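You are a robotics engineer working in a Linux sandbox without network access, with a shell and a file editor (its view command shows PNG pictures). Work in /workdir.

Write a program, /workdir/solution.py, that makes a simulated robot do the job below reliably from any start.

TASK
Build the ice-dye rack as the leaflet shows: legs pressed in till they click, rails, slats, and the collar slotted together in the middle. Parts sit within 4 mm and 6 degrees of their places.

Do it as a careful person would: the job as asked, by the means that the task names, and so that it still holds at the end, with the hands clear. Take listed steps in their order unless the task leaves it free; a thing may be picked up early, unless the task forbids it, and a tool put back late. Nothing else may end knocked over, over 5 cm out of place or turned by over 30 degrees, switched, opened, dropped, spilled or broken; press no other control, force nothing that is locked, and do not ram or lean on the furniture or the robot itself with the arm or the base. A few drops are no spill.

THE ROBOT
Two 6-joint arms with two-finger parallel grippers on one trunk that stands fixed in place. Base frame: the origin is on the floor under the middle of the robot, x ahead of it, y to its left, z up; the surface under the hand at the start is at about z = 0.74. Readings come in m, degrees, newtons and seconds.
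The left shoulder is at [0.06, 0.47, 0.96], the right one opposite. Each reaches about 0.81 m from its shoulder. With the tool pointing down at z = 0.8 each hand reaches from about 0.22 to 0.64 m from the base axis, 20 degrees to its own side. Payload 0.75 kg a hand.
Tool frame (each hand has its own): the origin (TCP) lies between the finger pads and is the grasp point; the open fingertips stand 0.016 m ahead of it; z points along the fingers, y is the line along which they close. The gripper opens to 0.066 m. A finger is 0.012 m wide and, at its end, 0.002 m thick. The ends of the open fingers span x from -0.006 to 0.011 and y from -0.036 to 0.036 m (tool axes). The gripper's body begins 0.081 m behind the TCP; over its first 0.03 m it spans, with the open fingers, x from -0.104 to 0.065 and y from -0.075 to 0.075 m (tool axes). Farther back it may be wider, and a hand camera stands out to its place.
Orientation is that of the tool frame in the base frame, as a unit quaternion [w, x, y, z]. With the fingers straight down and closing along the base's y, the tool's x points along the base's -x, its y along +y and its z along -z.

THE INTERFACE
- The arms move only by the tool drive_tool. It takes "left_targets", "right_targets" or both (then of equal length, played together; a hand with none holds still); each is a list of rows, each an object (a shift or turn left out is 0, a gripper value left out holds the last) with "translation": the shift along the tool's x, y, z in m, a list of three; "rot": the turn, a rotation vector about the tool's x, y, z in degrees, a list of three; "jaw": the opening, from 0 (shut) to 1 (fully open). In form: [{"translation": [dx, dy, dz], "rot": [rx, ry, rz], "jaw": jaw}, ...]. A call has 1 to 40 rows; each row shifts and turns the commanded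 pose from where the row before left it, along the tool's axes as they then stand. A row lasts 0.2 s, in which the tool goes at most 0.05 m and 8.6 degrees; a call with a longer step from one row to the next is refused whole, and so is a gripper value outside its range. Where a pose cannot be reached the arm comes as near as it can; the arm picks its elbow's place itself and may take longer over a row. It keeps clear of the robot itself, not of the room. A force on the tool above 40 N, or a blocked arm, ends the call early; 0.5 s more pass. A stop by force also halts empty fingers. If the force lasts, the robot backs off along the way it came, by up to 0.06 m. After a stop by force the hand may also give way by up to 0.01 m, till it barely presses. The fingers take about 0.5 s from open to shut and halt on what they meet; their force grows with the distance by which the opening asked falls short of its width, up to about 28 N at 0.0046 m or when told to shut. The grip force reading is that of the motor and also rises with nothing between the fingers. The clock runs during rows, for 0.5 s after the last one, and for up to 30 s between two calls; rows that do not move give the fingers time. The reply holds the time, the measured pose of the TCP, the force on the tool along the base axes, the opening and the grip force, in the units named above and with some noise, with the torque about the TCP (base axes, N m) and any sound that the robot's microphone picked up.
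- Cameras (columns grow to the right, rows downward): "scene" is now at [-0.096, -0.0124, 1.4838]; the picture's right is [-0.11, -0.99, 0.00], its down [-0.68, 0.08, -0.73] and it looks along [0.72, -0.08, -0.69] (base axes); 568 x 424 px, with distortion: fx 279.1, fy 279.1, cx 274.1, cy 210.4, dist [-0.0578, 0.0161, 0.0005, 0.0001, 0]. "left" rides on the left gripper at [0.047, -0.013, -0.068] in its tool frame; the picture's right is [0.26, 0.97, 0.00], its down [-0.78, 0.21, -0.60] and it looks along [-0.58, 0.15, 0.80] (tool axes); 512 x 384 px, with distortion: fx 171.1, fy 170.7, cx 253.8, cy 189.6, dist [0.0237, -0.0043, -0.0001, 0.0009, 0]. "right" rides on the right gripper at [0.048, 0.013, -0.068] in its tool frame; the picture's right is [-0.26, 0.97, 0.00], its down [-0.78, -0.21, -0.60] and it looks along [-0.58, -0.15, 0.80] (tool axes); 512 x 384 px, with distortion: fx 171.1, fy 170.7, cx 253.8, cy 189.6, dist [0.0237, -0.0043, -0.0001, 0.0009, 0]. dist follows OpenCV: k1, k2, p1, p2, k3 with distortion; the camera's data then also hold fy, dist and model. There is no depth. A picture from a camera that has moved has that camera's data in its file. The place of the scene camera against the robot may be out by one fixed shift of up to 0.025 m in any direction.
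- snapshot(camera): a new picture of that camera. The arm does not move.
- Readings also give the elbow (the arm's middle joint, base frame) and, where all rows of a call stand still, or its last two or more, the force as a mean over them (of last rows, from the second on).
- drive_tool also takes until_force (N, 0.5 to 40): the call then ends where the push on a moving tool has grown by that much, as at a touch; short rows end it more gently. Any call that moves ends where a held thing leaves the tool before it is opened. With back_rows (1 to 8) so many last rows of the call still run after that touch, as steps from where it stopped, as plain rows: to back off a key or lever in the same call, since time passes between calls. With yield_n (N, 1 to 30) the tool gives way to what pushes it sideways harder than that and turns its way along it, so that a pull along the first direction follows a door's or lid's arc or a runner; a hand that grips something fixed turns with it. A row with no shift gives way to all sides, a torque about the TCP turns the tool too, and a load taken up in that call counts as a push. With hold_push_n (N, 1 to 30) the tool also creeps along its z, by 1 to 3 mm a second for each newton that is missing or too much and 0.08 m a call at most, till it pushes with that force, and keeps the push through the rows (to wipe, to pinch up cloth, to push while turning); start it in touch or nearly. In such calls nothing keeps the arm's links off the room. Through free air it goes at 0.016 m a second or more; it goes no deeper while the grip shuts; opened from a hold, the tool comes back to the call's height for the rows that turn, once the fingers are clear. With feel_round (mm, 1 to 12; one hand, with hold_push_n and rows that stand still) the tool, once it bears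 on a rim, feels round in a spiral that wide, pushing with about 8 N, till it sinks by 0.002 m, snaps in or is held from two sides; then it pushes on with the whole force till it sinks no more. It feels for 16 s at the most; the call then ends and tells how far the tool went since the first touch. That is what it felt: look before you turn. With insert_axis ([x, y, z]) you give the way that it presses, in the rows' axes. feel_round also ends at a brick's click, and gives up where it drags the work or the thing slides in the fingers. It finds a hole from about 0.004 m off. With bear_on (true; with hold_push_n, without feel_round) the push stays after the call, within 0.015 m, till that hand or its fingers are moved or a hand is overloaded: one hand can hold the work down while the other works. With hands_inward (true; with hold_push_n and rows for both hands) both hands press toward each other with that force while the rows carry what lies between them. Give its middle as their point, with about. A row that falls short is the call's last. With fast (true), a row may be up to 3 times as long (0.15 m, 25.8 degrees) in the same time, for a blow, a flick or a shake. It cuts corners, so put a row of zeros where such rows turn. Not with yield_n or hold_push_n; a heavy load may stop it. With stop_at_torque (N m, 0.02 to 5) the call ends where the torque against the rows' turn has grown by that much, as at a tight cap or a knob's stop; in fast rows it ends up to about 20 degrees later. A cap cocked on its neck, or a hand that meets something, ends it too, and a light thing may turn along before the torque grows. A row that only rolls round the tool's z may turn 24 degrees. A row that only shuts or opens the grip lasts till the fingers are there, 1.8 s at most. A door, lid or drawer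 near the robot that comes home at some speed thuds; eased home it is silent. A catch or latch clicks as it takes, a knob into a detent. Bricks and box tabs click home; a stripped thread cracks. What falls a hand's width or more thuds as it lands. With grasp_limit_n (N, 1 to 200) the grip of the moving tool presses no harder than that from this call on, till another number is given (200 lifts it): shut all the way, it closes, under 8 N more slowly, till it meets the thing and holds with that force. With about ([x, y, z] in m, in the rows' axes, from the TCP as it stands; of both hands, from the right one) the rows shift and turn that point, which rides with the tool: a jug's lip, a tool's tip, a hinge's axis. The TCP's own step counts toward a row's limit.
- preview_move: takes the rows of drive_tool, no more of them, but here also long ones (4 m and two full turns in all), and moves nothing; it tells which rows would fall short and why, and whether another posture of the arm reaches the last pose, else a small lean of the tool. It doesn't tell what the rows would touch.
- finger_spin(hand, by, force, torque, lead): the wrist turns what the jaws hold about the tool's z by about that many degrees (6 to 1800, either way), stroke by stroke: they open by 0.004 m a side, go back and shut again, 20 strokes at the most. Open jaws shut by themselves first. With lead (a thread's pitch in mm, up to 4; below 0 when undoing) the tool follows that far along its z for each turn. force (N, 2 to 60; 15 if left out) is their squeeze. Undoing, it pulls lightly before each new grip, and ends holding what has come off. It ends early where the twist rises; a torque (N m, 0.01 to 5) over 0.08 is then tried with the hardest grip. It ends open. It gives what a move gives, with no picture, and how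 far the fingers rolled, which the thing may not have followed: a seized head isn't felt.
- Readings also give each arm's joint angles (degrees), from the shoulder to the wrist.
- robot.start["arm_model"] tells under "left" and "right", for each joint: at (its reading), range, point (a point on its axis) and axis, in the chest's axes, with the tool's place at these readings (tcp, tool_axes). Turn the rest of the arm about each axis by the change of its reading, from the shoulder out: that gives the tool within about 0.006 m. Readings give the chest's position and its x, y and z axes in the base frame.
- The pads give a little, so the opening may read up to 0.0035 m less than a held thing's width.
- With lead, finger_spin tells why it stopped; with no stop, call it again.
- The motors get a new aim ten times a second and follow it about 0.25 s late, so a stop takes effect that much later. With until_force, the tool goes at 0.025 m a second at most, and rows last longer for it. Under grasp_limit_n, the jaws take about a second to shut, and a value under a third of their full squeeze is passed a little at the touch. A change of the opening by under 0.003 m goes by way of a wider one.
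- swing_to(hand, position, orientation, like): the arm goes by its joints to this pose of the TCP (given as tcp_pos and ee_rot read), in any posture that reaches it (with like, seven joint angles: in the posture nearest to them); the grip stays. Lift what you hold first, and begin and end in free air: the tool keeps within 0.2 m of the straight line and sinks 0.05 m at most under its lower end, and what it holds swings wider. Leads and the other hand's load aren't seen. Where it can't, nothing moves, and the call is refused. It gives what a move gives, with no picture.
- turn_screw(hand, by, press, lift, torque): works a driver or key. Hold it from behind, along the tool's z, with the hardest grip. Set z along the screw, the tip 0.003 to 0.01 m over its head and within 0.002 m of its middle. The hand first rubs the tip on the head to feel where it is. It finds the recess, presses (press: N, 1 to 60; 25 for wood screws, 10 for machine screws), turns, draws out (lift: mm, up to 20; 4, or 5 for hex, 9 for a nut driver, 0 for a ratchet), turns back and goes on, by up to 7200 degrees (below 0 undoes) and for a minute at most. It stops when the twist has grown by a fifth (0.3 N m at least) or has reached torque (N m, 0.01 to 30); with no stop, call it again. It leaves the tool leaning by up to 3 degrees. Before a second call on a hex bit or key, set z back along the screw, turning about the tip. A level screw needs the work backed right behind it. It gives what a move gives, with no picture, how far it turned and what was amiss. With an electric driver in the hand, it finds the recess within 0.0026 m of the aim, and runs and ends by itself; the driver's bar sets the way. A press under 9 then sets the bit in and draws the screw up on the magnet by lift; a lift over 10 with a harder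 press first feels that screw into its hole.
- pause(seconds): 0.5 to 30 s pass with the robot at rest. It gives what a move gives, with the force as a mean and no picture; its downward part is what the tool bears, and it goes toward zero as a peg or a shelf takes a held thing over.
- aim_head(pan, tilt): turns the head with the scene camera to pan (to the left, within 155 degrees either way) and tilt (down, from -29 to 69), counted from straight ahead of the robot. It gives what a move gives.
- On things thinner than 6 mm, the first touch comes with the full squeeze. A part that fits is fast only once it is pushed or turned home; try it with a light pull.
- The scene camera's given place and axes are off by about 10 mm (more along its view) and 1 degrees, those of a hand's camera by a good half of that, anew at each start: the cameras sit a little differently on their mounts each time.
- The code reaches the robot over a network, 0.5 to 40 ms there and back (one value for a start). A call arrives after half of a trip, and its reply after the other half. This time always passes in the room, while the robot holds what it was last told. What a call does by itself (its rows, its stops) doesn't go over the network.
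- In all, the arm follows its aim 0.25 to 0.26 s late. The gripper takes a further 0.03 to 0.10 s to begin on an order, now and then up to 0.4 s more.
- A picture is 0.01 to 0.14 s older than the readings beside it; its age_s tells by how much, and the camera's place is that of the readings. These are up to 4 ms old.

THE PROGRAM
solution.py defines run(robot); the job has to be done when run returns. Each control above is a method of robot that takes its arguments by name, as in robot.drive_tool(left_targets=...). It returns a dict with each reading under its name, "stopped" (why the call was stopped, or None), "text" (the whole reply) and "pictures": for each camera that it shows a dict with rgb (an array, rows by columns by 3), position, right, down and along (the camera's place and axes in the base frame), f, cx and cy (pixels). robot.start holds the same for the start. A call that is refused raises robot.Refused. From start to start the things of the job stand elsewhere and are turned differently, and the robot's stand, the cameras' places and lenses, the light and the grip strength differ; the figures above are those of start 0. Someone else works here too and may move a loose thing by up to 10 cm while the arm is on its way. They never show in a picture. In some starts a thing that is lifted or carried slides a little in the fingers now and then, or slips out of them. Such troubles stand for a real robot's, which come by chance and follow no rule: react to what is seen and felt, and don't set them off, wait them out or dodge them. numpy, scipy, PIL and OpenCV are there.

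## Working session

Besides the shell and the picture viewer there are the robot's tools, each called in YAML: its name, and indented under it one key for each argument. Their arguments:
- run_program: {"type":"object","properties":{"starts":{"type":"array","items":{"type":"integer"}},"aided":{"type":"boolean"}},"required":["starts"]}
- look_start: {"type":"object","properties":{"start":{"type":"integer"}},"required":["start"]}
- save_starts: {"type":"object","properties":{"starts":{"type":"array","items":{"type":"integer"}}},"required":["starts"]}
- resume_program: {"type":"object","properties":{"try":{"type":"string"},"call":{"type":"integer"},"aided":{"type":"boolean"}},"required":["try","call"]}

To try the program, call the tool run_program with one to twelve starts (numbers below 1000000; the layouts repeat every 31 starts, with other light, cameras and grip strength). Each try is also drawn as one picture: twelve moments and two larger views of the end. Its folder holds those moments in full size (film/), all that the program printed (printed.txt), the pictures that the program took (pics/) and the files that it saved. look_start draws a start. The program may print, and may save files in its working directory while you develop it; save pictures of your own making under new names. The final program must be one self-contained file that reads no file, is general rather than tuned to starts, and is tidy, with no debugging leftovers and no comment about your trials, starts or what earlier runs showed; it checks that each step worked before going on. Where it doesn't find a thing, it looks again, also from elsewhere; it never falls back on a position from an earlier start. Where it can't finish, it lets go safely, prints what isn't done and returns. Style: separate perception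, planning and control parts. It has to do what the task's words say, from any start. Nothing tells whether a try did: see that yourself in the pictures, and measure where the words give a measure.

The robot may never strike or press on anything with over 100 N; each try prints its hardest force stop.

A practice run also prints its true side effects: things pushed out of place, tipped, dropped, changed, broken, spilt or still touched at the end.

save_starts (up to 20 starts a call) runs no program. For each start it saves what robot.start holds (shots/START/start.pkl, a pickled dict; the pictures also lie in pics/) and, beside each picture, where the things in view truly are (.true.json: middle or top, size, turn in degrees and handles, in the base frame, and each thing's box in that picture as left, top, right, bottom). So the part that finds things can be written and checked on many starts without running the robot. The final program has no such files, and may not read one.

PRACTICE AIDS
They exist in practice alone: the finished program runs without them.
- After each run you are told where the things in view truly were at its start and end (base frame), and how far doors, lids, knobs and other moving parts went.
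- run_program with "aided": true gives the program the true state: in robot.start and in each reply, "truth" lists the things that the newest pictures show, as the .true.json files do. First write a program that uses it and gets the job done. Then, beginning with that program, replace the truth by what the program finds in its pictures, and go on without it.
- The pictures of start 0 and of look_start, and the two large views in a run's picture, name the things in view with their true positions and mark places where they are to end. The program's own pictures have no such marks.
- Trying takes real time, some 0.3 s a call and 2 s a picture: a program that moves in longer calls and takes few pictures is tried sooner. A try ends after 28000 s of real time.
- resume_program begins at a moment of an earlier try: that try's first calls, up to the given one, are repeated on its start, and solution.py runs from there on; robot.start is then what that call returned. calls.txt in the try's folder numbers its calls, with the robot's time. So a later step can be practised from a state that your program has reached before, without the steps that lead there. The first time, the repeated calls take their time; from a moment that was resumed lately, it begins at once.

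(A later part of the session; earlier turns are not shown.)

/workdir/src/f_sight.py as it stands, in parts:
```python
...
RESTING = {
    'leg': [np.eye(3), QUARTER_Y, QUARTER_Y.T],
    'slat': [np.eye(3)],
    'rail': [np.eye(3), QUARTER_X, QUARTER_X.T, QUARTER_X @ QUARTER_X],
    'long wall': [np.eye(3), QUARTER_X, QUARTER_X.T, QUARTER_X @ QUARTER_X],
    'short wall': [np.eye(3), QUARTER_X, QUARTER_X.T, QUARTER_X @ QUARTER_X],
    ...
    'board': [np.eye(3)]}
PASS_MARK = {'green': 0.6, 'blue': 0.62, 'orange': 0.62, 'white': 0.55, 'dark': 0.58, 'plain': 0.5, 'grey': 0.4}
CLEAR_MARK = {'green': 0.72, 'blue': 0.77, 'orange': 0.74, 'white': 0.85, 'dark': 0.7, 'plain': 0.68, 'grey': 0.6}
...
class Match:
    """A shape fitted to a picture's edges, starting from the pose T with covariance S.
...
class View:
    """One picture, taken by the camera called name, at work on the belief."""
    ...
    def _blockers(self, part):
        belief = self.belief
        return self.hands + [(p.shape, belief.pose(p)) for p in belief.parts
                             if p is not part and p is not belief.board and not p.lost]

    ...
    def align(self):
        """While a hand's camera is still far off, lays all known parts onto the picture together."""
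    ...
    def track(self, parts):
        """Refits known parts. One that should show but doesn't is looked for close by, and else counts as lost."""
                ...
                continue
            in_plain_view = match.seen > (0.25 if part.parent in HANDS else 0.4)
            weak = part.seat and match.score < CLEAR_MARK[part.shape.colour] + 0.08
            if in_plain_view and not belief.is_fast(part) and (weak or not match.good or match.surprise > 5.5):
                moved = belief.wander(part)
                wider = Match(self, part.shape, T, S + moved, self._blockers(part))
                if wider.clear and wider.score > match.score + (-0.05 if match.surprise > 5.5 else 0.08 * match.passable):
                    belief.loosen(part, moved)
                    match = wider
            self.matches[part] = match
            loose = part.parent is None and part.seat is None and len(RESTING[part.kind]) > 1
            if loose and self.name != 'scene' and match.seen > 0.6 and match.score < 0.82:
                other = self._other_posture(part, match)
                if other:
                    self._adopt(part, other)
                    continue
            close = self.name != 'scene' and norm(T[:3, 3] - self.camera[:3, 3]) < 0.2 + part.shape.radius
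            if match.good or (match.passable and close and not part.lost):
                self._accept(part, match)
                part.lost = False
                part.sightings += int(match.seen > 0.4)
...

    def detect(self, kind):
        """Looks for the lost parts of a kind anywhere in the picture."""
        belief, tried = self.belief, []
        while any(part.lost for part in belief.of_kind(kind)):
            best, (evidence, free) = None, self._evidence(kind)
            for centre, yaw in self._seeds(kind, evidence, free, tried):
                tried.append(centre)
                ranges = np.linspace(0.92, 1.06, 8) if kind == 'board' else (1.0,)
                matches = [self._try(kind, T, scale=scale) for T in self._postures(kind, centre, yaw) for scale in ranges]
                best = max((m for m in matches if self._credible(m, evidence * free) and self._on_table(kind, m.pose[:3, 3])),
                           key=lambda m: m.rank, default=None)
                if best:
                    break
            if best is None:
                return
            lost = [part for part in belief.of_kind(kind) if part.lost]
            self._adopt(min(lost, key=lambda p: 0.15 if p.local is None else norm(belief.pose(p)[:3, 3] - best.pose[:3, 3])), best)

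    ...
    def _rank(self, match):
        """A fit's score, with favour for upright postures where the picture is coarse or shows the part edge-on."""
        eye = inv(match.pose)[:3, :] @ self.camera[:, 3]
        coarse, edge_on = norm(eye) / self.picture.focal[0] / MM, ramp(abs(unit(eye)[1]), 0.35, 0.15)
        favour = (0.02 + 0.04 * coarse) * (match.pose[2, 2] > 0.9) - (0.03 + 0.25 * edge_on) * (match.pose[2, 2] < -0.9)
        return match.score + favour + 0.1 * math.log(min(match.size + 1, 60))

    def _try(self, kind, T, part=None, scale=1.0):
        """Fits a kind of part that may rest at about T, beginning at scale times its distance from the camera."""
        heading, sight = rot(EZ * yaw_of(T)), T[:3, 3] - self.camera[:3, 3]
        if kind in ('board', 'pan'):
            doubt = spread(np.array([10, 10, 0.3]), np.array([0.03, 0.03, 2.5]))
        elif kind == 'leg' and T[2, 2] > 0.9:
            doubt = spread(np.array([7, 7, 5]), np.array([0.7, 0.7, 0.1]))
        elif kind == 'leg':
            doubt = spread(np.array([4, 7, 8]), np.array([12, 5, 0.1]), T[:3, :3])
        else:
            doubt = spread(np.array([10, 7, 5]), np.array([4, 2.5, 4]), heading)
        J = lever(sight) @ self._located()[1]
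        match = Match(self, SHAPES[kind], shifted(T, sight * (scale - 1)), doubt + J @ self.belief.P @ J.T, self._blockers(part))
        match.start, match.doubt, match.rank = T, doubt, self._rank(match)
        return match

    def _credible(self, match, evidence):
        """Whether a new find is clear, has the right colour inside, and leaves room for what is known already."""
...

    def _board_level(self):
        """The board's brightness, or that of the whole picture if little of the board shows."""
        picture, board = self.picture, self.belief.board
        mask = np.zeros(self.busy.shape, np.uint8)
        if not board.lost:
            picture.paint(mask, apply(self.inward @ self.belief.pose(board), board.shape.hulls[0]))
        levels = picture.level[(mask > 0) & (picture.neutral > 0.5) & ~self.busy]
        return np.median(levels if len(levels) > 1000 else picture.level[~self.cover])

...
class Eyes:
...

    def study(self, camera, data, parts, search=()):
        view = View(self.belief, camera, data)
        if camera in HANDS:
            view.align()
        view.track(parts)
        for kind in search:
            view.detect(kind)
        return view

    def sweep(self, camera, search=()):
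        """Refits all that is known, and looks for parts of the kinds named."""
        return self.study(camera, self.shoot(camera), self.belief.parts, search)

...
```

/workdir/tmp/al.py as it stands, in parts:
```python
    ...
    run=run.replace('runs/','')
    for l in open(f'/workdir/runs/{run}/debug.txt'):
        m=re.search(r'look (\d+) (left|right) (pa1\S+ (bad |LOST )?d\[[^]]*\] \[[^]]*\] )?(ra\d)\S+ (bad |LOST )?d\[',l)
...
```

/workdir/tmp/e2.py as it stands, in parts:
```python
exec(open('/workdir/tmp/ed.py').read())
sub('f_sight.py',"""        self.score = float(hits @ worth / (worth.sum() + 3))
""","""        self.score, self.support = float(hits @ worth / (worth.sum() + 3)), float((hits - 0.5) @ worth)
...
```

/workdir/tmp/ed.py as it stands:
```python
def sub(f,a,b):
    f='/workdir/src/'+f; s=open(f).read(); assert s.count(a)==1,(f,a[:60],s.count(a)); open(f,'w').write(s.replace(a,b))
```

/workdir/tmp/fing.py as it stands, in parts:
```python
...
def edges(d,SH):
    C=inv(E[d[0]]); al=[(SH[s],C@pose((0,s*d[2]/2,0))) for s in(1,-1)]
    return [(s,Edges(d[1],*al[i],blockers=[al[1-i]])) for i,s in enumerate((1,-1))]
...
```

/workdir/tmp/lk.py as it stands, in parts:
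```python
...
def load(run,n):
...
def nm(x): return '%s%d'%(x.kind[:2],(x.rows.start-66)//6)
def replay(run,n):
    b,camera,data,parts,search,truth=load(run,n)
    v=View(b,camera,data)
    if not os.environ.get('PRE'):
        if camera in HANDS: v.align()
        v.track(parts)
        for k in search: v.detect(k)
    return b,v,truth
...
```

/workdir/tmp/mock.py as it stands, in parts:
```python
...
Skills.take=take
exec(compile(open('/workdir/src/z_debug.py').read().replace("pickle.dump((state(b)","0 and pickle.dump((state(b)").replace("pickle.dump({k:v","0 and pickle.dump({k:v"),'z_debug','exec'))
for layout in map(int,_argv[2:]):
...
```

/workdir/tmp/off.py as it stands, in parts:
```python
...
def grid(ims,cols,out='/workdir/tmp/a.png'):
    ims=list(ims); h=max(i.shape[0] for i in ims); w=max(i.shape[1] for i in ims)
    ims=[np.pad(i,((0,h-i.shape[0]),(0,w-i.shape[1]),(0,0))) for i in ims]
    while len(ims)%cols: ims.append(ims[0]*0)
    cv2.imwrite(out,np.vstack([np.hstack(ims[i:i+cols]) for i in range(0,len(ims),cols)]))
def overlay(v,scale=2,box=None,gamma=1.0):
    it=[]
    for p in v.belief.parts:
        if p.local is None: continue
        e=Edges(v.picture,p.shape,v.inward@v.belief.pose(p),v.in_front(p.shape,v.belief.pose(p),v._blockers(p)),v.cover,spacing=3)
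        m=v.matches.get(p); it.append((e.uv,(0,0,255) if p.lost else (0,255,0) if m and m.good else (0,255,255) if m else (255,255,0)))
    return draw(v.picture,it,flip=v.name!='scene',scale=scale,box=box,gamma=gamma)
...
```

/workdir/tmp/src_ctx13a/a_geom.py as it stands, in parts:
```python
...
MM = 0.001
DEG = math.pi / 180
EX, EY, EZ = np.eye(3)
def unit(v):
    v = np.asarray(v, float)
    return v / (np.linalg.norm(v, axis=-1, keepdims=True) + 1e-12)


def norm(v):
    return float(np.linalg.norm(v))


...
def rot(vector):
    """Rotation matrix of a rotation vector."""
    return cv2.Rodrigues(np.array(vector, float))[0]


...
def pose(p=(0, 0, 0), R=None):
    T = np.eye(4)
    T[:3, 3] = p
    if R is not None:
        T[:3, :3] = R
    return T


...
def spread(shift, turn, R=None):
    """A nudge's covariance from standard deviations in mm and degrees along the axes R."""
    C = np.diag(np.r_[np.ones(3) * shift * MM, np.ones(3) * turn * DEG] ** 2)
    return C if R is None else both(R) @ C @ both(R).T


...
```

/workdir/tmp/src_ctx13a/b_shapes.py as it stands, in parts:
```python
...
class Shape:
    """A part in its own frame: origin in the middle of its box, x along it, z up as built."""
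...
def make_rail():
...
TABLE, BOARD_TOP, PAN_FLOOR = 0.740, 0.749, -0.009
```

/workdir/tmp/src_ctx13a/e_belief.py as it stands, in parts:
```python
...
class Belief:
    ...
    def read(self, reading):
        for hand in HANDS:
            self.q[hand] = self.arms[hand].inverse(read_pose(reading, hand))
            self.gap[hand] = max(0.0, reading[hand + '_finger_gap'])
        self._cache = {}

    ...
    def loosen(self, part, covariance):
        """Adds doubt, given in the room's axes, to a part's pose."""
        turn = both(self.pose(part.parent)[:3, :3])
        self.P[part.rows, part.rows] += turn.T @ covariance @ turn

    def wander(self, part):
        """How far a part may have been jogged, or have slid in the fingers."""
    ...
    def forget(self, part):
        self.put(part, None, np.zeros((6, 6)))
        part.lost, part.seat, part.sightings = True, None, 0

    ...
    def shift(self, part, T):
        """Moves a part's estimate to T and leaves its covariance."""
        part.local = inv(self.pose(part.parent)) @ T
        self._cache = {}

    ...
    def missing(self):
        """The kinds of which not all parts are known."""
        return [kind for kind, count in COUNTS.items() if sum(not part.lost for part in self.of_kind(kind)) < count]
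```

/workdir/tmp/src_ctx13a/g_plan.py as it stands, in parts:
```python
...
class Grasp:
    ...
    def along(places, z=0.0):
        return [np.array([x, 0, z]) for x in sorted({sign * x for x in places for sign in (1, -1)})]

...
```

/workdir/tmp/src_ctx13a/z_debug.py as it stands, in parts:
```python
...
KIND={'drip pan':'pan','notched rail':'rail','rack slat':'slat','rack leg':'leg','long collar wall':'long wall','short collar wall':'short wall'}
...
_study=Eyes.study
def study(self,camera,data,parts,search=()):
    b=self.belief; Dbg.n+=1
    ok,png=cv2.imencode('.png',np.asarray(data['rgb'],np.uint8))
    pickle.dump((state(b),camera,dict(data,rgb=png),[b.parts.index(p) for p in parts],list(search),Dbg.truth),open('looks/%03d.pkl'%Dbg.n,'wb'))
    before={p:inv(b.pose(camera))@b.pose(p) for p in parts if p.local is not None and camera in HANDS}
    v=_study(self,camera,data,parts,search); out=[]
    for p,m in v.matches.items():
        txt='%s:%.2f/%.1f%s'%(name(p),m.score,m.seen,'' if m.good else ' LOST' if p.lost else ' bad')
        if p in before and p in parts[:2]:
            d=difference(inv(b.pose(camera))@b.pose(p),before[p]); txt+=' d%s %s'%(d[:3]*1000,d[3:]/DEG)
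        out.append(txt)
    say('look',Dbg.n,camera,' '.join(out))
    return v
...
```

```bash
cd /workdir && grep -B4 -A3 -E "STOPPED" runs/02[349]*/debug.txt runs/03[145]*/debug.txt | grep -E "STOPPED|> lower|> hand_over|take = True" | grep -B1 -E "left the|no longer|slip|STOPPED" | sed -E 's/runs\///; s/\/debug.txt//; s/ +/ /g; s/\[site[^c]*c[0-9.]+\]//' | cut -c1-150 | head -50
```

```text
023_start105- 767.3 141 > lower sl13 r seat(slat -72 0) [-0. 0. -0. -0. 0. 0.]
023_start105: 770.4 141 STOPPED stopped in row 9 (right hand): the held thing left the tool; the commanded pose is now the measured one
023_start106- 752.9 141 < take = True
023_start106: 756.2 141 STOPPED stopped in row 1 (right hand): the held thing left the tool; the commanded pose is now the measured one
023_start113- 346.8 142 < take = True
023_start113: 349.3 142 STOPPED stopped in row 6 (right hand): the held thing left the tool; the commanded pose is now the measured one
024_start142: 4.4 1 STOPPED stopped in row 7 (left hand): the arm was blocked (upper arm on something outside); the commanded pose is now the measured
024_start142: 10.4 1 STOPPED stopped in row 3 (left hand): the arm was blocked (upper arm on something outside); the commanded pose is now the measure
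024_start142: 42.4 21 STOPPED stopped in row 6 (left hand): the arm was blocked (forearm on something outside); the commanded pose is now the measured
024_start142: 54.7 25 STOPPED stopped in row 4 (left hand): the arm was blocked (upper arm on something outside); the commanded pose is now the measur
024_start142: 66.3 28 STOPPED stopped in row 4 (left hand): the arm was blocked (upper arm on something outside); the commanded pose is now the measur
024_start142: 77.6 31 STOPPED stopped in row 4 (left hand): the arm was blocked (upper arm on something outside); the commanded pose is now the measur
024_start142: 89.0 34 STOPPED stopped in row 5 (left hand): the arm was blocked (upper arm on something outside); the commanded pose is now the measur
024_start142: 100.5 37 STOPPED stopped in row 5 (left hand): the arm was blocked (upper arm on something outside); the commanded pose is now the measu
024_start142: 126.4 51 STOPPED stopped in row 5 (left hand): the arm was blocked (upper arm on something outside); the commanded pose is now the measu
024_start142: 150.8 63 STOPPED stopped in row 5 (left hand): the arm was blocked (upper arm on something outside); the commanded pose is now the measu
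024_start142: 178.6 78 STOPPED stopped in row 4 (left hand): the arm was blocked (upper arm on something outside); the commanded pose is now the measu
024_start142: 206.6 93 STOPPED stopped in row 6 (left hand): the arm was blocked (upper arm on something outside); the commanded pose is now the measu
024_start142: 234.2 108 STOPPED stopped in row 6 (left hand): the arm was blocked (upper arm on something outside); the commanded pose is now the meas
024_start142: 261.4 123 STOPPED stopped in row 5 (left hand): the arm was blocked (upper arm on something outside); the commanded pose is now the meas
024_start142: 289.6 138 STOPPED stopped in row 5 (left hand): the arm was blocked (forearm on something outside); the commanded pose is now the measur
024_start142: 316.9 153 STOPPED stopped in row 5 (left hand): the arm was blocked (upper arm on something outside); the commanded pose is now the meas
024_start142: 344.5 169 STOPPED stopped in row 5 (left hand): the arm was blocked (upper arm on something outside); the commanded pose is now the meas
024_start142: 370.9 183 STOPPED stopped in row 5 (left hand): the arm was blocked (upper arm on something outside); the commanded pose is now the meas
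024_start142: 397.4 198 STOPPED stopped in row 5 (left hand): the arm was blocked (upper arm on something outside); the commanded pose is now the meas
024_start142: 425.0 213 STOPPED stopped in row 5 (left hand): the arm was blocked (upper arm on something outside); the commanded pose is now the meas
024_start142: 452.5 228 STOPPED stopped in row 5 (left hand): the arm was blocked (forearm on something outside); the commanded pose is now the measur
024_start142: 479.5 242 STOPPED stopped in row 7 (left hand): the arm was blocked (forearm on something outside); the commanded pose is now the measur
024_start142: 505.9 256 STOPPED stopped in row 5 (left hand): the arm was blocked (upper arm on something outside); the commanded pose is now the meas
024_start142: 532.2 270 STOPPED stopped in row 7 (left hand): the arm was blocked (upper arm on something outside); the commanded pose is now the meas
024_start142: 558.2 284 STOPPED stopped in row 6 (left hand): the arm was blocked (upper arm on something outside); the commanded pose is now the meas
024_start142: 585.2 298 STOPPED stopped in row 7 (left hand): the arm was blocked (upper arm on something outside); the commanded pose is now the meas
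024_start142: 611.0 311 STOPPED stopped in row 6 (left hand): the arm was blocked (upper arm on something outside); the commanded pose is now the meas
024_start142: 638.1 326 STOPPED stopped in row 5 (left hand): the arm was blocked (upper arm on something outside); the commanded pose is now the meas
024_start142: 664.5 340 STOPPED stopped in row 5 (left hand): the arm was blocked (upper arm on something outside); the commanded pose is now the meas
024_start142: 690.9 354 STOPPED stopped in row 5 (left hand): the arm was blocked (upper arm on something outside); the commanded pose is now the meas
024_start142: 717.5 368 STOPPED stopped in row 5 (left hand): the arm was blocked (upper arm on something outside); the commanded pose is now the meas
024_start142: 744.3 381 STOPPED stopped in row 7 (left hand): the arm was blocked (upper arm on something outside); the commanded pose is now the meas
024_start142: 769.8 394 STOPPED stopped in row 6 (left hand): the arm was blocked (upper arm on something outside); the commanded pose is now the meas
024_start142: 795.4 407 STOPPED stopped in row 7 (left hand): the arm was blocked (upper arm on something outside); the commanded pose is now the meas
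024_start142: 821.2 420 STOPPED stopped in row 6 (left hand): the arm was blocked (upper arm on something outside); the commanded pose is now the meas
024_start142: 846.4 433 STOPPED stopped in row 5 (left hand): the arm was blocked (upper arm on something outside); the commanded pose is now the meas
024_start142: 872.7 446 STOPPED stopped in row 5 (left hand): the arm was blocked (upper arm on something outside); the commanded pose is now the meas
024_start142: 898.1 460 STOPPED stopped in row 5 (left hand): the arm was blocked (upper arm on something outside); the commanded pose is now the meas
024_start142: 923.3 473 STOPPED stopped in row 5 (left hand): the arm was blocked (upper arm on something outside); the commanded pose is now the meas
024_start142: 948.3 486 STOPPED stopped in row 5 (left hand): the arm was blocked (upper arm on something outside); the commanded pose is now the meas
024_start142: 974.5 499 STOPPED stopped in row 5 (left hand): the arm was blocked (upper arm on something outside); the commanded pose is now the meas
024_start142:1000.3 512 STOPPED stopped in row 7 (left hand): the arm was blocked (forearm on something outside); the commanded pose is now the measur
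024_start142:1026.1 526 STOPPED stopped in row 5 (left hand): the arm was blocked (upper arm on something outside); the commanded pose is now the meas
024_start142:1051.2 539 STOPPED stopped in row 5 (left hand): the arm was blocked (upper arm on something outside); the commanded pose is now the meas
```

```bash
cd /workdir && for f in runs/024*/debug.txt runs/029*/debug.txt runs/03[145]*/debug.txt; do grep -B12 "held thing left" $f | grep -E "held thing left|> lower|> hand_over|take = True" | tail -2 | sed -E 's/ +/ /g; s/\[site[^c]*c[0-9.]+\]//; s/STOPPED stopped in//; s/the held.*//' | cut -c1-60 | tr '\n' '|' | sed "s/^/${f:5:12} /"; grep -q "held thing left" $f && echo; done; grep -c thud runs/02[49]*/debug.txt runs/03[145]*/debug.txt | grep -v ":0"
```

```text
029_start157  381.5 45 < take = True| 384.2 45  row 3 (left hand): |
031_start187  243.8 28 < take = True| 246.2 28  row 1 (left hand): |
034_start225 1117.6 87 < take = True|1119.9 87  row 1 (right hand): |
034_start237  472.8 59 > lower sl10 l seat(slat 36 0) [-0. -0. 0. -0. 0. | 474.8 59  row 7 (left hand): |
034_start242  199.3 39 < take = True| 201.6 39  row 6 (right hand): |
```

```bash
cd /workdir && cat > tmp/e3.py <<'E'
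exec(open('/workdir/tmp/ed.py').read())
sub('f_sight.py',"""                    match = wider
            self.matches[part] = match
""","""                    match = wider
            if part.kind == 'rail' and part.seat is None and match.passable and self.name != 'scene':
                match = self._count_notches(part, match)
            self.matches[part] = match
""")
sub('f_sight.py',"""    def detect(self, kind):
""",'''    def _count_notches(self, rail, match):
        """A rail looks much the same one notch further along. Moves it on as long as that explains clearly more edges."""
        doubt = spread(np.array([2, 0.6, 0.6]), 0.5, match.pose[:3, :3])
        for notch in pose(EX * NOTCH_PITCH), pose(-EX * NOTCH_PITCH):
            other = Match(self, rail.shape, match.pose @ notch, doubt, self._blockers(rail))
            if other.good and other.support > match.support + 10:
                self.belief.shift(rail, self.belief.pose(rail) @ notch)
                self.belief.loosen(rail, self.belief.wander(rail))
                return self._count_notches(rail, other)
        return match

    def detect(self, kind):
''')
E
python3 tmp/e3.py; sed -n 120,298p src/b_shapes.py
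```

```text
                rest = np.r_[(b - a) / count, out if shaded else -out, 1, 1, -out * 2 * r0, -out * 2 * r0]
                rows.append(np.c_[a + (b - a) * share, np.tile(rest, (count, 1))])
        return np.vstack(rows)


def distance(a, A, b, B, beyond=0.02):
    """Roughly the gap between shapes a and b at poses A and B, up to beyond; negative if they overlap."""
    gap = beyond
    if norm(A[:3, 3] - B[:3, 3]) < a.radius + b.radius + beyond:
        for one, other, T in ((a, b, inv(B) @ A), (b, a, inv(A) @ B)):
            points = apply(T, one.wire)
            points = points[((points > other.low - beyond) & (points < other.high + beyond)).all(1)]
            if len(points):
                gap = min(gap, float(other.clearance(points).min()))
    return gap


def coincide(shape, A, B):
    """Whether two parts of one shape would have to pass through each other."""
    core = np.linspace(-0.8, 0.8, 17)[:, None] * shape.half * (shape.half == shape.half.max())
    return shape.clearance(apply(inv(A) @ B, core)).min() < 0.3 * shape.half.min()


def tooth(x0, x1, z0, z1, chamfer=2.1):
    """A chamfered tooth's profile from its right foot to its left foot."""
    return [(x1, z0), (x1, z1 - chamfer), (x1 - chamfer, z1), (x0 + chamfer, z1), (x0, z1 - chamfer), (x0, z0)]


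def make_rail():
    shape = Shape('green', (236, 18, 22))
    floor, pitch, notch = 3.0, 36.0, 6.4
    spans = [(2 * pitch + notch, 2 * pitch + notch + 13.8)] + [(k * pitch + notch, (k + 1) * pitch - notch) for k in (1, 0)]
    spans += [(-b, -a) for a, b in reversed(spans)]
    teeth = [tooth(a, b, floor, 11) for a, b in spans]
    shape.prism([(-118, -11), (118, -11), (118, floor)] + sum(teeth, []) + [(-118, floor)], 18)
    shape.box((-118, -9, -11), (118, 9, floor))
    for profile in teeth:
        shape.slab([(x, z - 2 * (z == floor)) for x, z in profile], 18)
    for x in (-105, 105):
        shape.circle((x, 0, floor), 4.7, (0, 1, 4, 0), (-1, 0, 0, -14))
        shape.circle((x, 0, -11), 4.7, (0, -1, 4, 0), (-1, 0, 0, 14))
    return shape.finish()


def make_wall(colour, length, slot_at, up):
    """A collar wall whose two slots open upward (up = 1) or downward (up = -1)."""
    shape = Shape(colour, (length, 10, 40))
    end, floor, slot = length / 2, -0.3, 5.65
    spans = [(slot_at + slot, end), (slot - slot_at, slot_at - slot), (-end, -slot_at - slot)]
    teeth = [tooth(a, b, floor, 20) for a, b in spans]
    shape.prism([(x * up, z * up) for x, z in [(-end, -20), (end, -20)] + sum(teeth, [])[1:-1]], 10)
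    shape.slab([(x, z * up) for x in (-end, end) for z in (-20, floor)], 10)
    for profile in teeth:
        shape.slab([(x, (z - 2 * (z == floor)) * up) for x, z in profile], 10)
    return shape.finish()


def make_slat():
    shape = Shape('white', (180, 12, 12))
    for out, reach, run, span in rectangle_sides(89.8, 5.8):
        middle = out * reach + EZ * 6
        shape.line(middle - run * span, middle + run * span, EZ, out, -out * 12, -EZ * 12)
    shape.box((-90, -6, -6), (90, 6, 6))
    return shape.finish()


def make_leg():
    shape = Shape('dark', (18, 18, 65))
    low, shoulder, top = -32.5, 20.2, 32.5
    radius, foot, bevel, peg, tip, taper = 9.0, 7.0, 2.1, 3.9, 3.0, 1.8
    shape.tube(0, 0, low, foot, low + bevel, radius)
    shape.tube(0, 0, low + bevel, radius, shoulder, radius)
    shape.tube(0, 0, shoulder, peg, top - taper, peg)
    shape.tube(0, 0, top - taper, peg, top, tip)
    foot_cone, tip_cone = (bevel, foot - radius), (taper, peg - tip)
    shape.circle((0, 0, low), foot, (0, -1, -foot, 0), foot_cone + (radius - foot, bevel))
    shape.circle((0, 0, low + bevel), radius, (1, 0, 0, 40), foot_cone + (foot - radius, -bevel))
    shape.circle((0, 0, shoulder), radius, (0, 1, peg - radius, 0), (1, 0, 0, -40))
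    shape.circle((0, 0, top - taper), peg, (1, 0, 0, -10), tip_cone + (tip - peg, taper))
    shape.circle((0, 0, top), tip, (0, 1, -2 * tip, 0), tip_cone + (peg - tip, -taper))
    return shape.finish()


def make_pan():
    shape = Shape('plain', (270, 200, 24), grain=5.0)
    top, floor, rim, wall, corner, outer, inner = 10.4, -9.0, 12.0, 2.4, 16.0, 13.4, 9.3
    for x, y in itertools.product((-105, 105), (-68, 68)):
        shape.tube(x, y, floor, outer, top, outer)
        shape.circle((x, y, top), outer, (0, 1, inner - outer, 0), (1, 0, 0, floor - top))
        shape.circle((x, y, top), inner, (0, 1, outer - inner, 0), (-1, 0, 0, floor - top))
    for out, reach, run, span in rectangle_sides(134.7, 99.8):
        a, b = out * reach - run * (span - corner), out * reach + run * (span - corner)
        drop = EZ * (-12 - rim)
        shape.line(a + EZ * rim, b + EZ * rim, EZ, out, -out * wall, drop, weight=0.3)
        shape.line(a + EZ * rim - out * wall, b + EZ * rim - out * wall, EZ, -out, out * wall, drop, weight=0.3)
        shape.box(a - run * corner * 0.7 - EZ * 12, b + run * corner * 0.7 - out * wall + EZ * rim)
    shape.box((-131, -96, -12), (131, 96, floor))
    return shape.finish()


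def rectangle_sides(hx, hy):
    return (EX, hx, EY, hy), (-EX, hx, EY, hy), (EY, hy, EX, hx), (-EY, hy, EX, hx)


def make_board():
    """The work board; z = 0 is its top."""
    shape = Shape('grey', (340, 820, 18), grain=8.0)
    for out, reach, run, span in rectangle_sides(170, 410):
        a, b = out * reach - run * span, out * reach + run * span
        shape.line(a, b, EZ, out, -out * 50, -EZ * 9, weight=0.2)
        shape.line(a - EZ * 9, b - EZ * 9, -EZ, out, -out * 50, EZ * 9, weight=0.2)
    shape.box((-170, -410, -9), (170, 410, 0))
    return shape.finish()


def make_fittings():
    """The leg rings and the slat rests, in the board's frame."""
    shape = Shape('grey', (340, 820, 12), grain=8.0)
    for x, y in itertools.product((30, 105), (-185, -245)):
        shape.box((x - 12, y - 12, 0), (x + 12, y + 12, 6))
    for x in (2, 117):
        shape.box((x - 3, 165, 0), (x + 3, 385, 6))
    return shape.finish()


def make_leaflet():
    """The leaflet and its stand, in the board's frame."""
    shape = Shape('white', (140, 426, 280), grain=12.0)
    shape.slab([(192, -9), (330, -9), (330, 270), (317, 270)], 426)
    return shape.finish()


FINGER = np.array([[(-0.4, 0, 16), (9.8, 0, 16), (9.5, 2.1, 16), (0, 2.1, 16)],
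                   [(-17.2, 4.6, -30), (18.1, 4.9, -30), (18.6, 22.1, -30), (-17, 22.1, -30)]])


@functools.lru_cache(maxsize=None)
def make_fingers(gap):
    """The two fingers in the tool's frame at an opening in mm, as the hand's own camera sees them."""
    shape = Shape('dark', (40, 60, 100))
    for side in (1, -1):
        def placed(points):
            return (np.array(points, float) + EY * gap / 2) * (1, side, 1)

        tip, root = placed(FINGER)
        normals = [unit(cross(root[i] - tip[i], root[(i + 1) % 4] - tip[i])) for i in range(4)]
        normals = [n * np.sign(n @ (root[i] - root.mean(0))) for i, n in enumerate(normals)]
        for i in range(4):
            shape.line(tip[i], root[i], normals[i - 1], normals[i], EZ * 0, EZ * 0, weight=1.0 * (i < 3))
            shape.line(tip[i], tip[(i + 1) % 4], EZ, normals[i], EZ * 0, EZ * 0)
        shape.solid(np.vstack([tip, root]))
        shape.solid(np.vstack([root, placed([(x, y, z) for x, z in ((-23, -51), (-23, -75), (13, -62)) for y in (6, 40)])]))
        shape.solid(placed([(23 + 8 * math.cos(a), y, 8 * math.sin(a) - 51.5)
                            for a in np.arange(10) * math.pi / 5 for y in (7.8, 23.6)]))
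    return shape.finish()


@functools.lru_cache(maxsize=None)
def make_gripper(gap):
    """The whole hand in the tool's frame at an opening in mm, for keeping it clear of things."""
    shape = Shape('dark', (170, 150, 250), grain=6.0)
    for side in (1, -1):
        knuckle = [(x, y, z) for x in (-25, 27) for y in (5, 31) for z in (-40, -82)]
        shape.solid((np.vstack([FINGER.reshape(-1, 3), (-6, 0, 16), (-6, 2, 16)]) + EY * gap / 2) * (1, side, 1))
        shape.solid((np.vstack([FINGER[1], knuckle]) + EY * gap / 2) * (1, side, 1))
    shape.box((-36, -75, -135), (36, 75, -81))
    shape.slab([(-30, -81), (-65, -81), (-106, -105), (-106, -150), (-30, -150)], 84)
    shape.box((30, -28, -110), (66, 28, -62))
    shape.box((-38, -42, -240), (38, 42, -135))
    return shape.finish()


SHAPES = {'board': make_board(), 'pan': make_pan(), 'leg': make_leg(), 'rail': make_rail(), 'slat': make_slat(),
          'long wall': make_wall('blue', 180, 66, 1), 'short wall': make_wall('orange', 136, 46, -1)}
FITTINGS, LEAFLET = make_fittings(), make_leaflet()
AIRER_POST = np.array([-0.19, 0.70, 0.48])  # from the board, at the height of the left forearm
COUNTS = {'board': 1, 'pan': 1, 'rail': 2, 'long wall': 2, 'short wall': 2, 'slat': 5, 'leg': 4}
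SPARES = {'leg': 2, 'slat': 2, 'long wall': 1, 'short wall': 1}
TABLE, BOARD_TOP, PAN_FLOOR = 0.740, 0.749, -0.009
```

```bash
cd /workdir && cat > tmp/e4.py <<'E'
exec(open('/workdir/tmp/ed.py').read())
sub('b_shapes.py',"""def make_rail():
    shape = Shape('green', (236, 18, 22))
    floor, pitch, notch = 3.0, 36.0, 6.4
""","""def make_rail():
    shape = Shape('green', (236, 18, 22))
    floor, pitch, notch = 3.0, NOTCH_PITCH / MM, 6.4
""")
sub('b_shapes.py',"""SHAPES = {'board'""","""NOTCH_PITCH = 36 * MM
SHAPES = {'board'""")
sub('f_sight.py','''    def detect(self, kind):
        """Looks for the lost parts of a kind anywhere in the picture."""
''','''    def detect(self, kind, fallen):
        """Looks for the lost parts of a kind anywhere in the picture. One that may have fallen may also lean on something."""
''')
sub('f_sight.py',"""                best = max((m for m in matches if self._credible(m, evidence * free)""","""                if fallen and self.name != 'scene' and kind in BARS and kind in belief.missing():
                    matches += [self._try(kind, T, leaning=True) for T in self._leaning(kind, centre, yaw)]
                best = max((m for m in matches if self._credible(m, evidence * free)""")
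sub('f_sight.py',"""    def _try(self, kind, T, part=None, scale=1.0):""","""    def _try(self, kind, T, part=None, scale=1.0, leaning=False):""")
sub('f_sight.py',"""        else:
            doubt = spread(np.array([10, 7, 5]), np.array([4, 2.5, 4]), heading)
""","""        elif leaning:
            doubt = spread(np.array([16, 7, 10]), np.array([7, 6, 4]), heading)
        else:
            doubt = spread(np.array([10, 7, 5]), np.array([4, 2.5, 4]), heading)
""")
sub('f_sight.py',"match.start, match.doubt, match.rank = T, doubt, self._rank(match)","match.start, match.doubt, match.rank = T, doubt, self._rank(match) - 0.03 * leaning")
sub('f_sight.py',"""    def _board_level(self):
""",'''    def _leaning(self, kind, centre, yaw):
        """The ways in which a part with one end on the board may slope, and look like a level one at centre."""
        sight, level = unit(self.camera[:3, 3] - centre), rot(EZ * yaw) @ EX
        for slope, R in itertools.product(np.array([-36, -24, -12, 12, 24, 36]) * DEG, RESTING[kind]):
            rise = math.sin(slope) / sight[2]
            run = rise ** 2 * ((level @ sight) ** 2 - 1) + 1
            if run > 0:
                axis = (math.sqrt(run) - rise * (level @ sight)) * level + rise * sight
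                R = rot(EZ * math.atan2(axis[1], axis[0])) @ rot(EY * -slope) @ R
                yield pose(centre + sight * (BOARD_TOP + np.abs(R[2]) @ SHAPES[kind].half - centre[2]) / sight[2], R)

    def _board_level(self):
''')
sub('f_sight.py',"PASS_MARK = {","BARS = 'rail', 'slat', 'long wall', 'short wall'\nPASS_MARK = {")
sub('f_sight.py',"""    def study(self, camera, data, parts, search=()):""","""    def study(self, camera, data, parts, search=(), fallen=False):""")
sub('f_sight.py',"view.detect(kind)","view.detect(kind, fallen)")
sub('f_sight.py',"self.belief.parts, search)","self.belief.parts, search, fallen=True)")
sub('z_debug.py',"def study(self,camera,data,parts,search=()):","def study(self,camera,data,parts,search=(),fallen=False):")
sub('z_debug.py',"v=_study(self,camera,data,parts,search)","v=_study(self,camera,data,parts,search,fallen)")
E
python3 tmp/e4.py; sed -i 's/v.detect(k)/v.detect(k,n>8)/' tmp/lk.py; cat > tmp/ln.py <<'E'
# ln.py RUN NAME N...: forget NAME, look for it afresh, compare with the truth
exec(open('/workdir/tmp/lk.py').read())
run,nme=sys.argv[1:3]; ims=[]
def true_things(run,n):
    out={}
    for k in range(n,max(0,n-6),-1):
        tr=pickle.load(open(f'/workdir/runs/{run}/looks/{k:03d}.pkl','rb'))[5]
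        tr=tr['things'] if isinstance(tr,dict) else tr
        for t in tr:
            if t['name'] in KIND: out.setdefault((t['name'],tuple(np.round(t['centre'],2))),t)
    return list(out.values())
for n in map(int,sys.argv[3:]):
    b,camera,data,parts,search,truth=load(run,n)
    if camera=='scene': continue
    p=next(x for x in b.parts if nm(x)==nme); b.forget(p)
    v=View(b,camera,data); v.align(); v.track(b.parts); t0=time.time(); v.detect(p.kind,True); dt=time.time()-t0
    if p.lost: print(n,camera,'not found %.1fs'%dt)
    else:
        T=b.pose(p); m=v.matches[p]; tt=true_things(run,n); off=b.pose(b.pan)[:3,3]-next(t for t in tt if t['name']=='drip pan')['centre']
        t=min((t for t in tt if KIND[t['name']]==p.kind),key=lambda t:norm(T[:3,3]-off-t['centre']))
        print(n,camera,'%.2f/%.1f sup %.0f'%(m.score,m.seen,m.support),'err',(T[:3,3]-off-t['centre'])*1000,'slope %.0f up %.2f'%(math.degrees(math.asin(T[2,0])),T[2,2]),'true tilt',t['tilt'],'%.1fs'%dt)
    ims.append(overlay(v,1))
grid(ims[:6],2)
E
timeout 500 python3 tmp/ln.py 035_start730 ra2 56 57 58 59 60 61 63 64 65 85 86 88 89 90 92 93 95 96 97 99 100 101 105 117 118 119
```

```text
56 left 0.80/1.0 sup 105 err [ 0.32  1.18 -3.53] slope 20 up -0.94 true tilt 22 1.5s
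57 right 0.82/1.0 sup 133 err [ 0.43 -1.03 -0.03] slope 22 up 0.93 true tilt 22 1.3s
58 left 0.80/0.8 sup 97 err [ 2.   -0.46 -1.03] slope 22 up 0.22 true tilt 22 1.5s
59 left 0.84/0.8 sup 89 err [ 0.49  1.22 -6.86] slope 21 up -0.93 true tilt 22 1.4s
60 right 0.82/1.0 sup 77 err [ -2.27   5.69 -24.01] slope 13 up -0.97 true tilt 22 1.4s
61 left 0.75/0.9 sup 86 err [-0.04 -0.52  0.69] slope 22 up 0.93 true tilt 22 1.4s
63 left 0.86/0.6 sup 86 err [ 0.17 -0.67  0.69] slope 22 up 0.93 true tilt 22 3.1s
64 right 0.87/0.8 sup 127 err [-0.01 -1.34  0.6 ] slope 22 up 0.92 true tilt 22 1.2s
65 left 0.86/0.9 sup 119 err [ 0.32 -0.49  0.39] slope 22 up 0.92 true tilt 22 1.6s
85 right 0.80/1.0 sup 10 err [-10.5  -41.67  19.82] slope -40 up 0.01 true tilt 21 1.7s
86 left 0.84/0.9 sup 105 err [-1.59 -0.15  2.21] slope 21 up 0.93 true tilt 21 1.6s
88 left 0.87/0.7 sup 83 err [-1.17 -0.75  1.27] slope 21 up 0.93 true tilt 21 2.2s
89 right 0.87/0.9 sup 119 err [-0.83 -1.91  0.57] slope 21 up 0.93 true tilt 21 1.3s
90 left 0.74/0.7 sup 47 err [-3.37  0.34  5.02] slope 21 up -0.15 true tilt 21 1.4s
92 right not found 9.0s
93 left 0.88/1.0 sup 102 err [-0.66 -1.17 -1.57] slope 21 up 0.93 true tilt 21 1.5s
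95 left 0.86/0.7 sup 82 err [-1.24 -0.82  1.3 ] slope 21 up 0.93 true tilt 21 4.5s
96 right 0.83/0.9 sup 105 err [-1.06 -1.78  0.87] slope 21 up 0.93 true tilt 21 1.4s
97 left 0.71/0.8 sup 46 err [-3.65  0.43  4.85] slope 22 up 0.93 true tilt 21 1.3s
99 right 0.82/0.9 sup 142 err [-0.44 -0.67 -0.21] slope 21 up 0.94 true tilt 21 1.6s
100 left 0.91/1.0 sup 109 err [-0.41 -1.82 -2.73] slope 21 up 0.93 true tilt 21 1.4s
101 left 0.84/0.7 sup 77 err [-1.18 -0.78  1.19] slope 21 up 0.94 true tilt 21 3.8s
105 left 0.97/1.0 sup 150 err [-0.19  2.17 -7.9 ] slope 21 up -0.94 true tilt 21 1.7s
117 right not found 8.9s
118 left 0.79/0.9 sup 100 err [-1.17 -0.76  1.18] slope 21 up 0.93 true tilt 21 1.6s
119 right 0.84/1.0 sup 170 err [-0.53 -1.14  0.35] slope 21 up 0.93 true tilt 21 2.4s
```

```bash
cd /workdir && cat > tmp/ln2.py <<'E'
exec(open('/workdir/tmp/lk.py').read())
run,nme=sys.argv[1:3]
for n in map(int,sys.argv[3:]):
    b,camera,data,parts,search,truth=load(run,n)
    p=next(x for x in b.parts if nm(x)==nme); b.forget(p)
    v=View(b,camera,data); v.align(); v.track(b.parts); log=[]
    orig=View._credible
    def cred(self,m,e):
        r=orig(self,m,e); log.append((m,r)); return r
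    View._credible=cred; v.detect(p.kind,True); View._credible=orig
    top=sorted([x for x in log if x[0].score>0.6],key=lambda x:-x[0].support)[:6]
    print(n,' | '.join('%.2f r%.2f s%.0f v%.1f sl%.0f up%.1f%s'%(m.score,m.rank,m.support,m.seen,math.degrees(math.asin(m.pose[2,0])),m.pose[2,2],'' if r else '!') for m,r in top))
E
timeout 500 python3 tmp/ln2.py 035_start730 ra2 56 58 59 60 85 90 92 105 117
```

```text
56 0.80 r0.90 s105 v1.0 sl19 up-0.9 | 0.80 r0.89 s103 v1.0 sl20 up-0.9 | 0.72 r0.82 s84 v1.0 sl21 up-0.9! | 0.62 r1.06 s64 v1.0 sl23 up0.9! | 0.62 r1.06 s60 v1.0 sl13 up1.0! | 0.62 r1.00 s43 v1.0 sl13 up0.0!
58 0.80 r1.18 s97 v0.8 sl22 up0.2
59 0.84 r0.94 s89 v0.8 sl21 up-0.9 | 0.68 r1.12 s60 v0.9 sl23 up0.9! | 0.76 r0.86 s60 v0.9 sl24 up-0.9! | 0.70 r0.80 s50 v0.8 sl24 up-0.9 | 0.62 r1.07 s44 v0.8 sl22 up0.9! | 0.63 r1.01 s42 v0.8 sl17 up0.0!
60 0.89 r0.99 s103 v0.9 sl21 up-0.9! | 0.84 r1.22 s86 v0.9 sl29 up-0.9! | 0.82 r0.92 s77 v1.0 sl12 up-1.0 | 0.74 r1.12 s64 v0.9 sl31 up-0.8! | 0.66 r1.04 s57 v0.9 sl27 up0.9! | 0.66 r1.04 s32 v0.9 sl27 up-0.1!
85 0.78 r1.21 s57 v0.6 sl19 up0.9! | 0.67 r1.09 s36 v0.6 sl25 up0.9! | 0.68 r1.10 s34 v0.5 sl22 up0.9! | 0.72 r1.10 s30 v0.5 sl26 up-0.9! | 0.67 r1.09 s29 v0.4 sl17 up1.0! | 0.69 r0.79 s27 v0.5 sl20 up-0.9!
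90 0.74 r1.12 s47 v0.7 sl21 up-0.2 | 0.71 r1.09 s39 v0.8 sl19 up-0.2 | 0.63 r1.10 s26 v0.8 sl20 up0.9! | 0.62 r1.09 s25 v0.8 sl22 up0.9! | 0.60 r1.08 s24 v0.9 sl9 up1.0! | 0.61 r0.99 s20 v0.8 sl30 up-0.1!
92 0.79 r1.23 s120 v0.8 sl21 up0.9! | 0.68 r1.06 s56 v0.8 sl21 up0.1! | 0.62 r1.06 s50 v0.9 sl23 up0.9! | 0.62 r0.99 s40 v0.8 sl24 up-0.1! | 0.68 r1.05 s37 v0.6 sl20 up-0.9! | 0.65 r1.03 s33 v0.6 sl20 up-0.9!
105 0.97 r1.07 s150 v1.0 sl21 up-0.9 | 0.97 r1.07 s149 v1.0 sl20 up-0.9 | 0.96 r1.06 s145 v1.0 sl21 up-0.9 | 0.83 r1.28 s143 v1.0 sl21 up0.9! | 0.79 r1.24 s127 v1.0 sl19 up0.9! | 0.86 r0.96 s117 v0.9 sl18 up-0.9!
117 0.74 r1.12 s95 v0.6 sl22 up-0.1! | 0.71 r1.15 s93 v0.7 sl20 up0.9! | 0.73 r1.11 s93 v0.6 sl22 up-0.1! | 0.65 r1.09 s78 v0.6 sl24 up0.9! | 0.67 r1.05 s72 v1.0 sl19 up0.1! | 0.66 r1.04 s65 v0.7 sl21 up0.2!
```

```bash
cd /workdir && cat > tmp/e5.py <<'E'
exec(open('/workdir/tmp/ed.py').read())
s=open('/workdir/src/f_sight.py').read()
a=s.index('    def _count_notches'); b=s.index('    def detect(')
s=s[:a]+'''    def _count_notches(self, match, part):
        """A rail looks much the same a notch further along. Returns the fit that explains most edges, and its shift."""
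        if match.shape is SHAPES['rail'] and self.name != 'scene' and match.score > 0.5:
            doubt = spread(np.array([3, 1.5, 2]), 1.0, match.pose[:3, :3])
            for notch in pose(EX * NOTCH_PITCH), pose(-EX * NOTCH_PITCH):
                other = Match(self, match.shape, match.pose @ notch, doubt, self._blockers(part))
                if other.good and other.support > match.support + 10:
                    other, further = self._count_notches(other, part)
                    return other, notch @ further
        return match, np.eye(4)

'''+s[b:]
open('/workdir/src/f_sight.py','w').write(s)
sub('f_sight.py',"""            if part.kind == 'rail' and part.seat is None and match.passable and self.name != 'scene':
                match = self._count_notches(part, match)
""","""            if part.seat is None:
                match, shift = self._count_notches(match, part)
                belief.shift(part, T @ shift)
""")
sub('f_sight.py',"""        match.start, match.doubt, match.rank = T, doubt, self._rank(match) - 0.03 * leaning
""","""        match, shift = self._count_notches(match, part)
        match.start, match.doubt, match.rank = T @ shift, doubt, self._rank(match) - 0.03 * leaning
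""")
E
python3 tmp/e5.py; sed -i "s/r=orig(self,m,e); log.append((m,r)); return r/r=orig(self,m,e); m.why='' if r else '!'+'g'*(not m.good)+'v'*int(m.seen<0.6)+'s'*int(m.score<0.7)+'b'*int(m.score>0 and m.balance<0.5)+'k'*int(self._sunk(m)); log.append((m,r)); return r/; s/'' if r else '!') for/m.why) for/" tmp/ln2.py; timeout 500 python3 tmp/ln2.py 035_start730 ra2 56 58 59 60 85 90 92 105 117
```

```text
56 0.85 r1.29 s175 v1.0 sl22 up0.9 | 0.86 r0.96 s132 v1.0 sl21 up-0.9 | 0.86 r0.96 s127 v0.9 sl21 up-0.9 | 0.69 r1.13 s96 v1.0 sl19 up0.9!sb | 0.79 r0.89 s93 v0.8 sl21 up-0.9!b | 0.67 r1.11 s84 v1.0 sl16 up1.0!sb
58 0.85 r1.30 s135 v0.9 sl22 up0.9
59 0.91 r1.35 s142 v1.0 sl22 up0.9 | 0.83 r0.93 s88 v1.0 sl21 up-0.9 | 0.68 r1.13 s61 v0.9 sl23 up0.9!sb | 0.74 r0.84 s61 v0.8 sl20 up-0.9 | 0.64 r1.02 s41 v0.8 sl21 up0.1!sb | 0.61 r0.99 s37 v0.9 sl19 up-0.0!sk
60 0.75 r1.13 s91 v1.0 sl30 up0.9 | 0.83 r1.21 s86 v0.9 sl27 up-0.9!k | 0.80 r1.18 s76 v0.9 sl30 up-0.9!k | 0.80 r0.90 s75 v0.9 sl20 up-0.9!bk | 0.76 r1.24 s58 v0.9 sl15 up1.0 | 0.64 r1.02 s47 v0.7 sl40 up0.8!sbk
85 0.93 r1.36 s87 v0.4 sl20 up0.9!v | 0.93 r1.36 s85 v0.4 sl20 up0.9!v | 0.93 r1.36 s85 v0.4 sl21 up0.9!v | 0.94 r1.36 s81 v0.3 sl21 up0.9!v | 0.67 r1.10 s31 v0.4 sl14 up1.0!vs | 0.70 r0.80 s28 v0.5 sl19 up-0.9!v
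90 0.72 r1.19 s49 v0.8 sl23 up0.9 | 0.74 r1.12 s48 v0.7 sl22 up-0.2 | 0.74 r1.12 s48 v0.8 sl25 up-0.1 | 0.70 r1.17 s44 v0.7 sl20 up0.9 | 0.71 r1.09 s41 v0.8 sl18 up-0.2 | 0.66 r1.03 s34 v0.8 sl26 up0.9!sb
92 0.78 r1.23 s117 v0.9 sl21 up0.9!b | 0.78 r1.23 s117 v0.8 sl21 up0.9!b | 0.77 r1.22 s114 v0.8 sl22 up0.9!b | 0.77 r1.21 s111 v0.8 sl21 up0.9!b | 0.63 r1.01 s46 v0.8 sl24 up-0.1!sbk | 0.64 r1.01 s45 v0.8 sl20 up-0.1!s
105 0.98 r1.07 s151 v1.0 sl20 up-0.9 | 0.97 r1.07 s148 v1.0 sl20 up-0.9 | 0.83 r1.28 s143 v1.0 sl21 up0.9 | 0.83 r1.27 s143 v1.0 sl21 up0.9!b | 0.94 r1.04 s136 v1.0 sl20 up-0.9!k | 0.94 r1.04 s135 v1.0 sl22 up-0.9!k
117 0.83 r1.26 s173 v0.9 sl21 up0.9 | 0.61 r0.99 s47 v1.0 sl20 up0.1!sb
```

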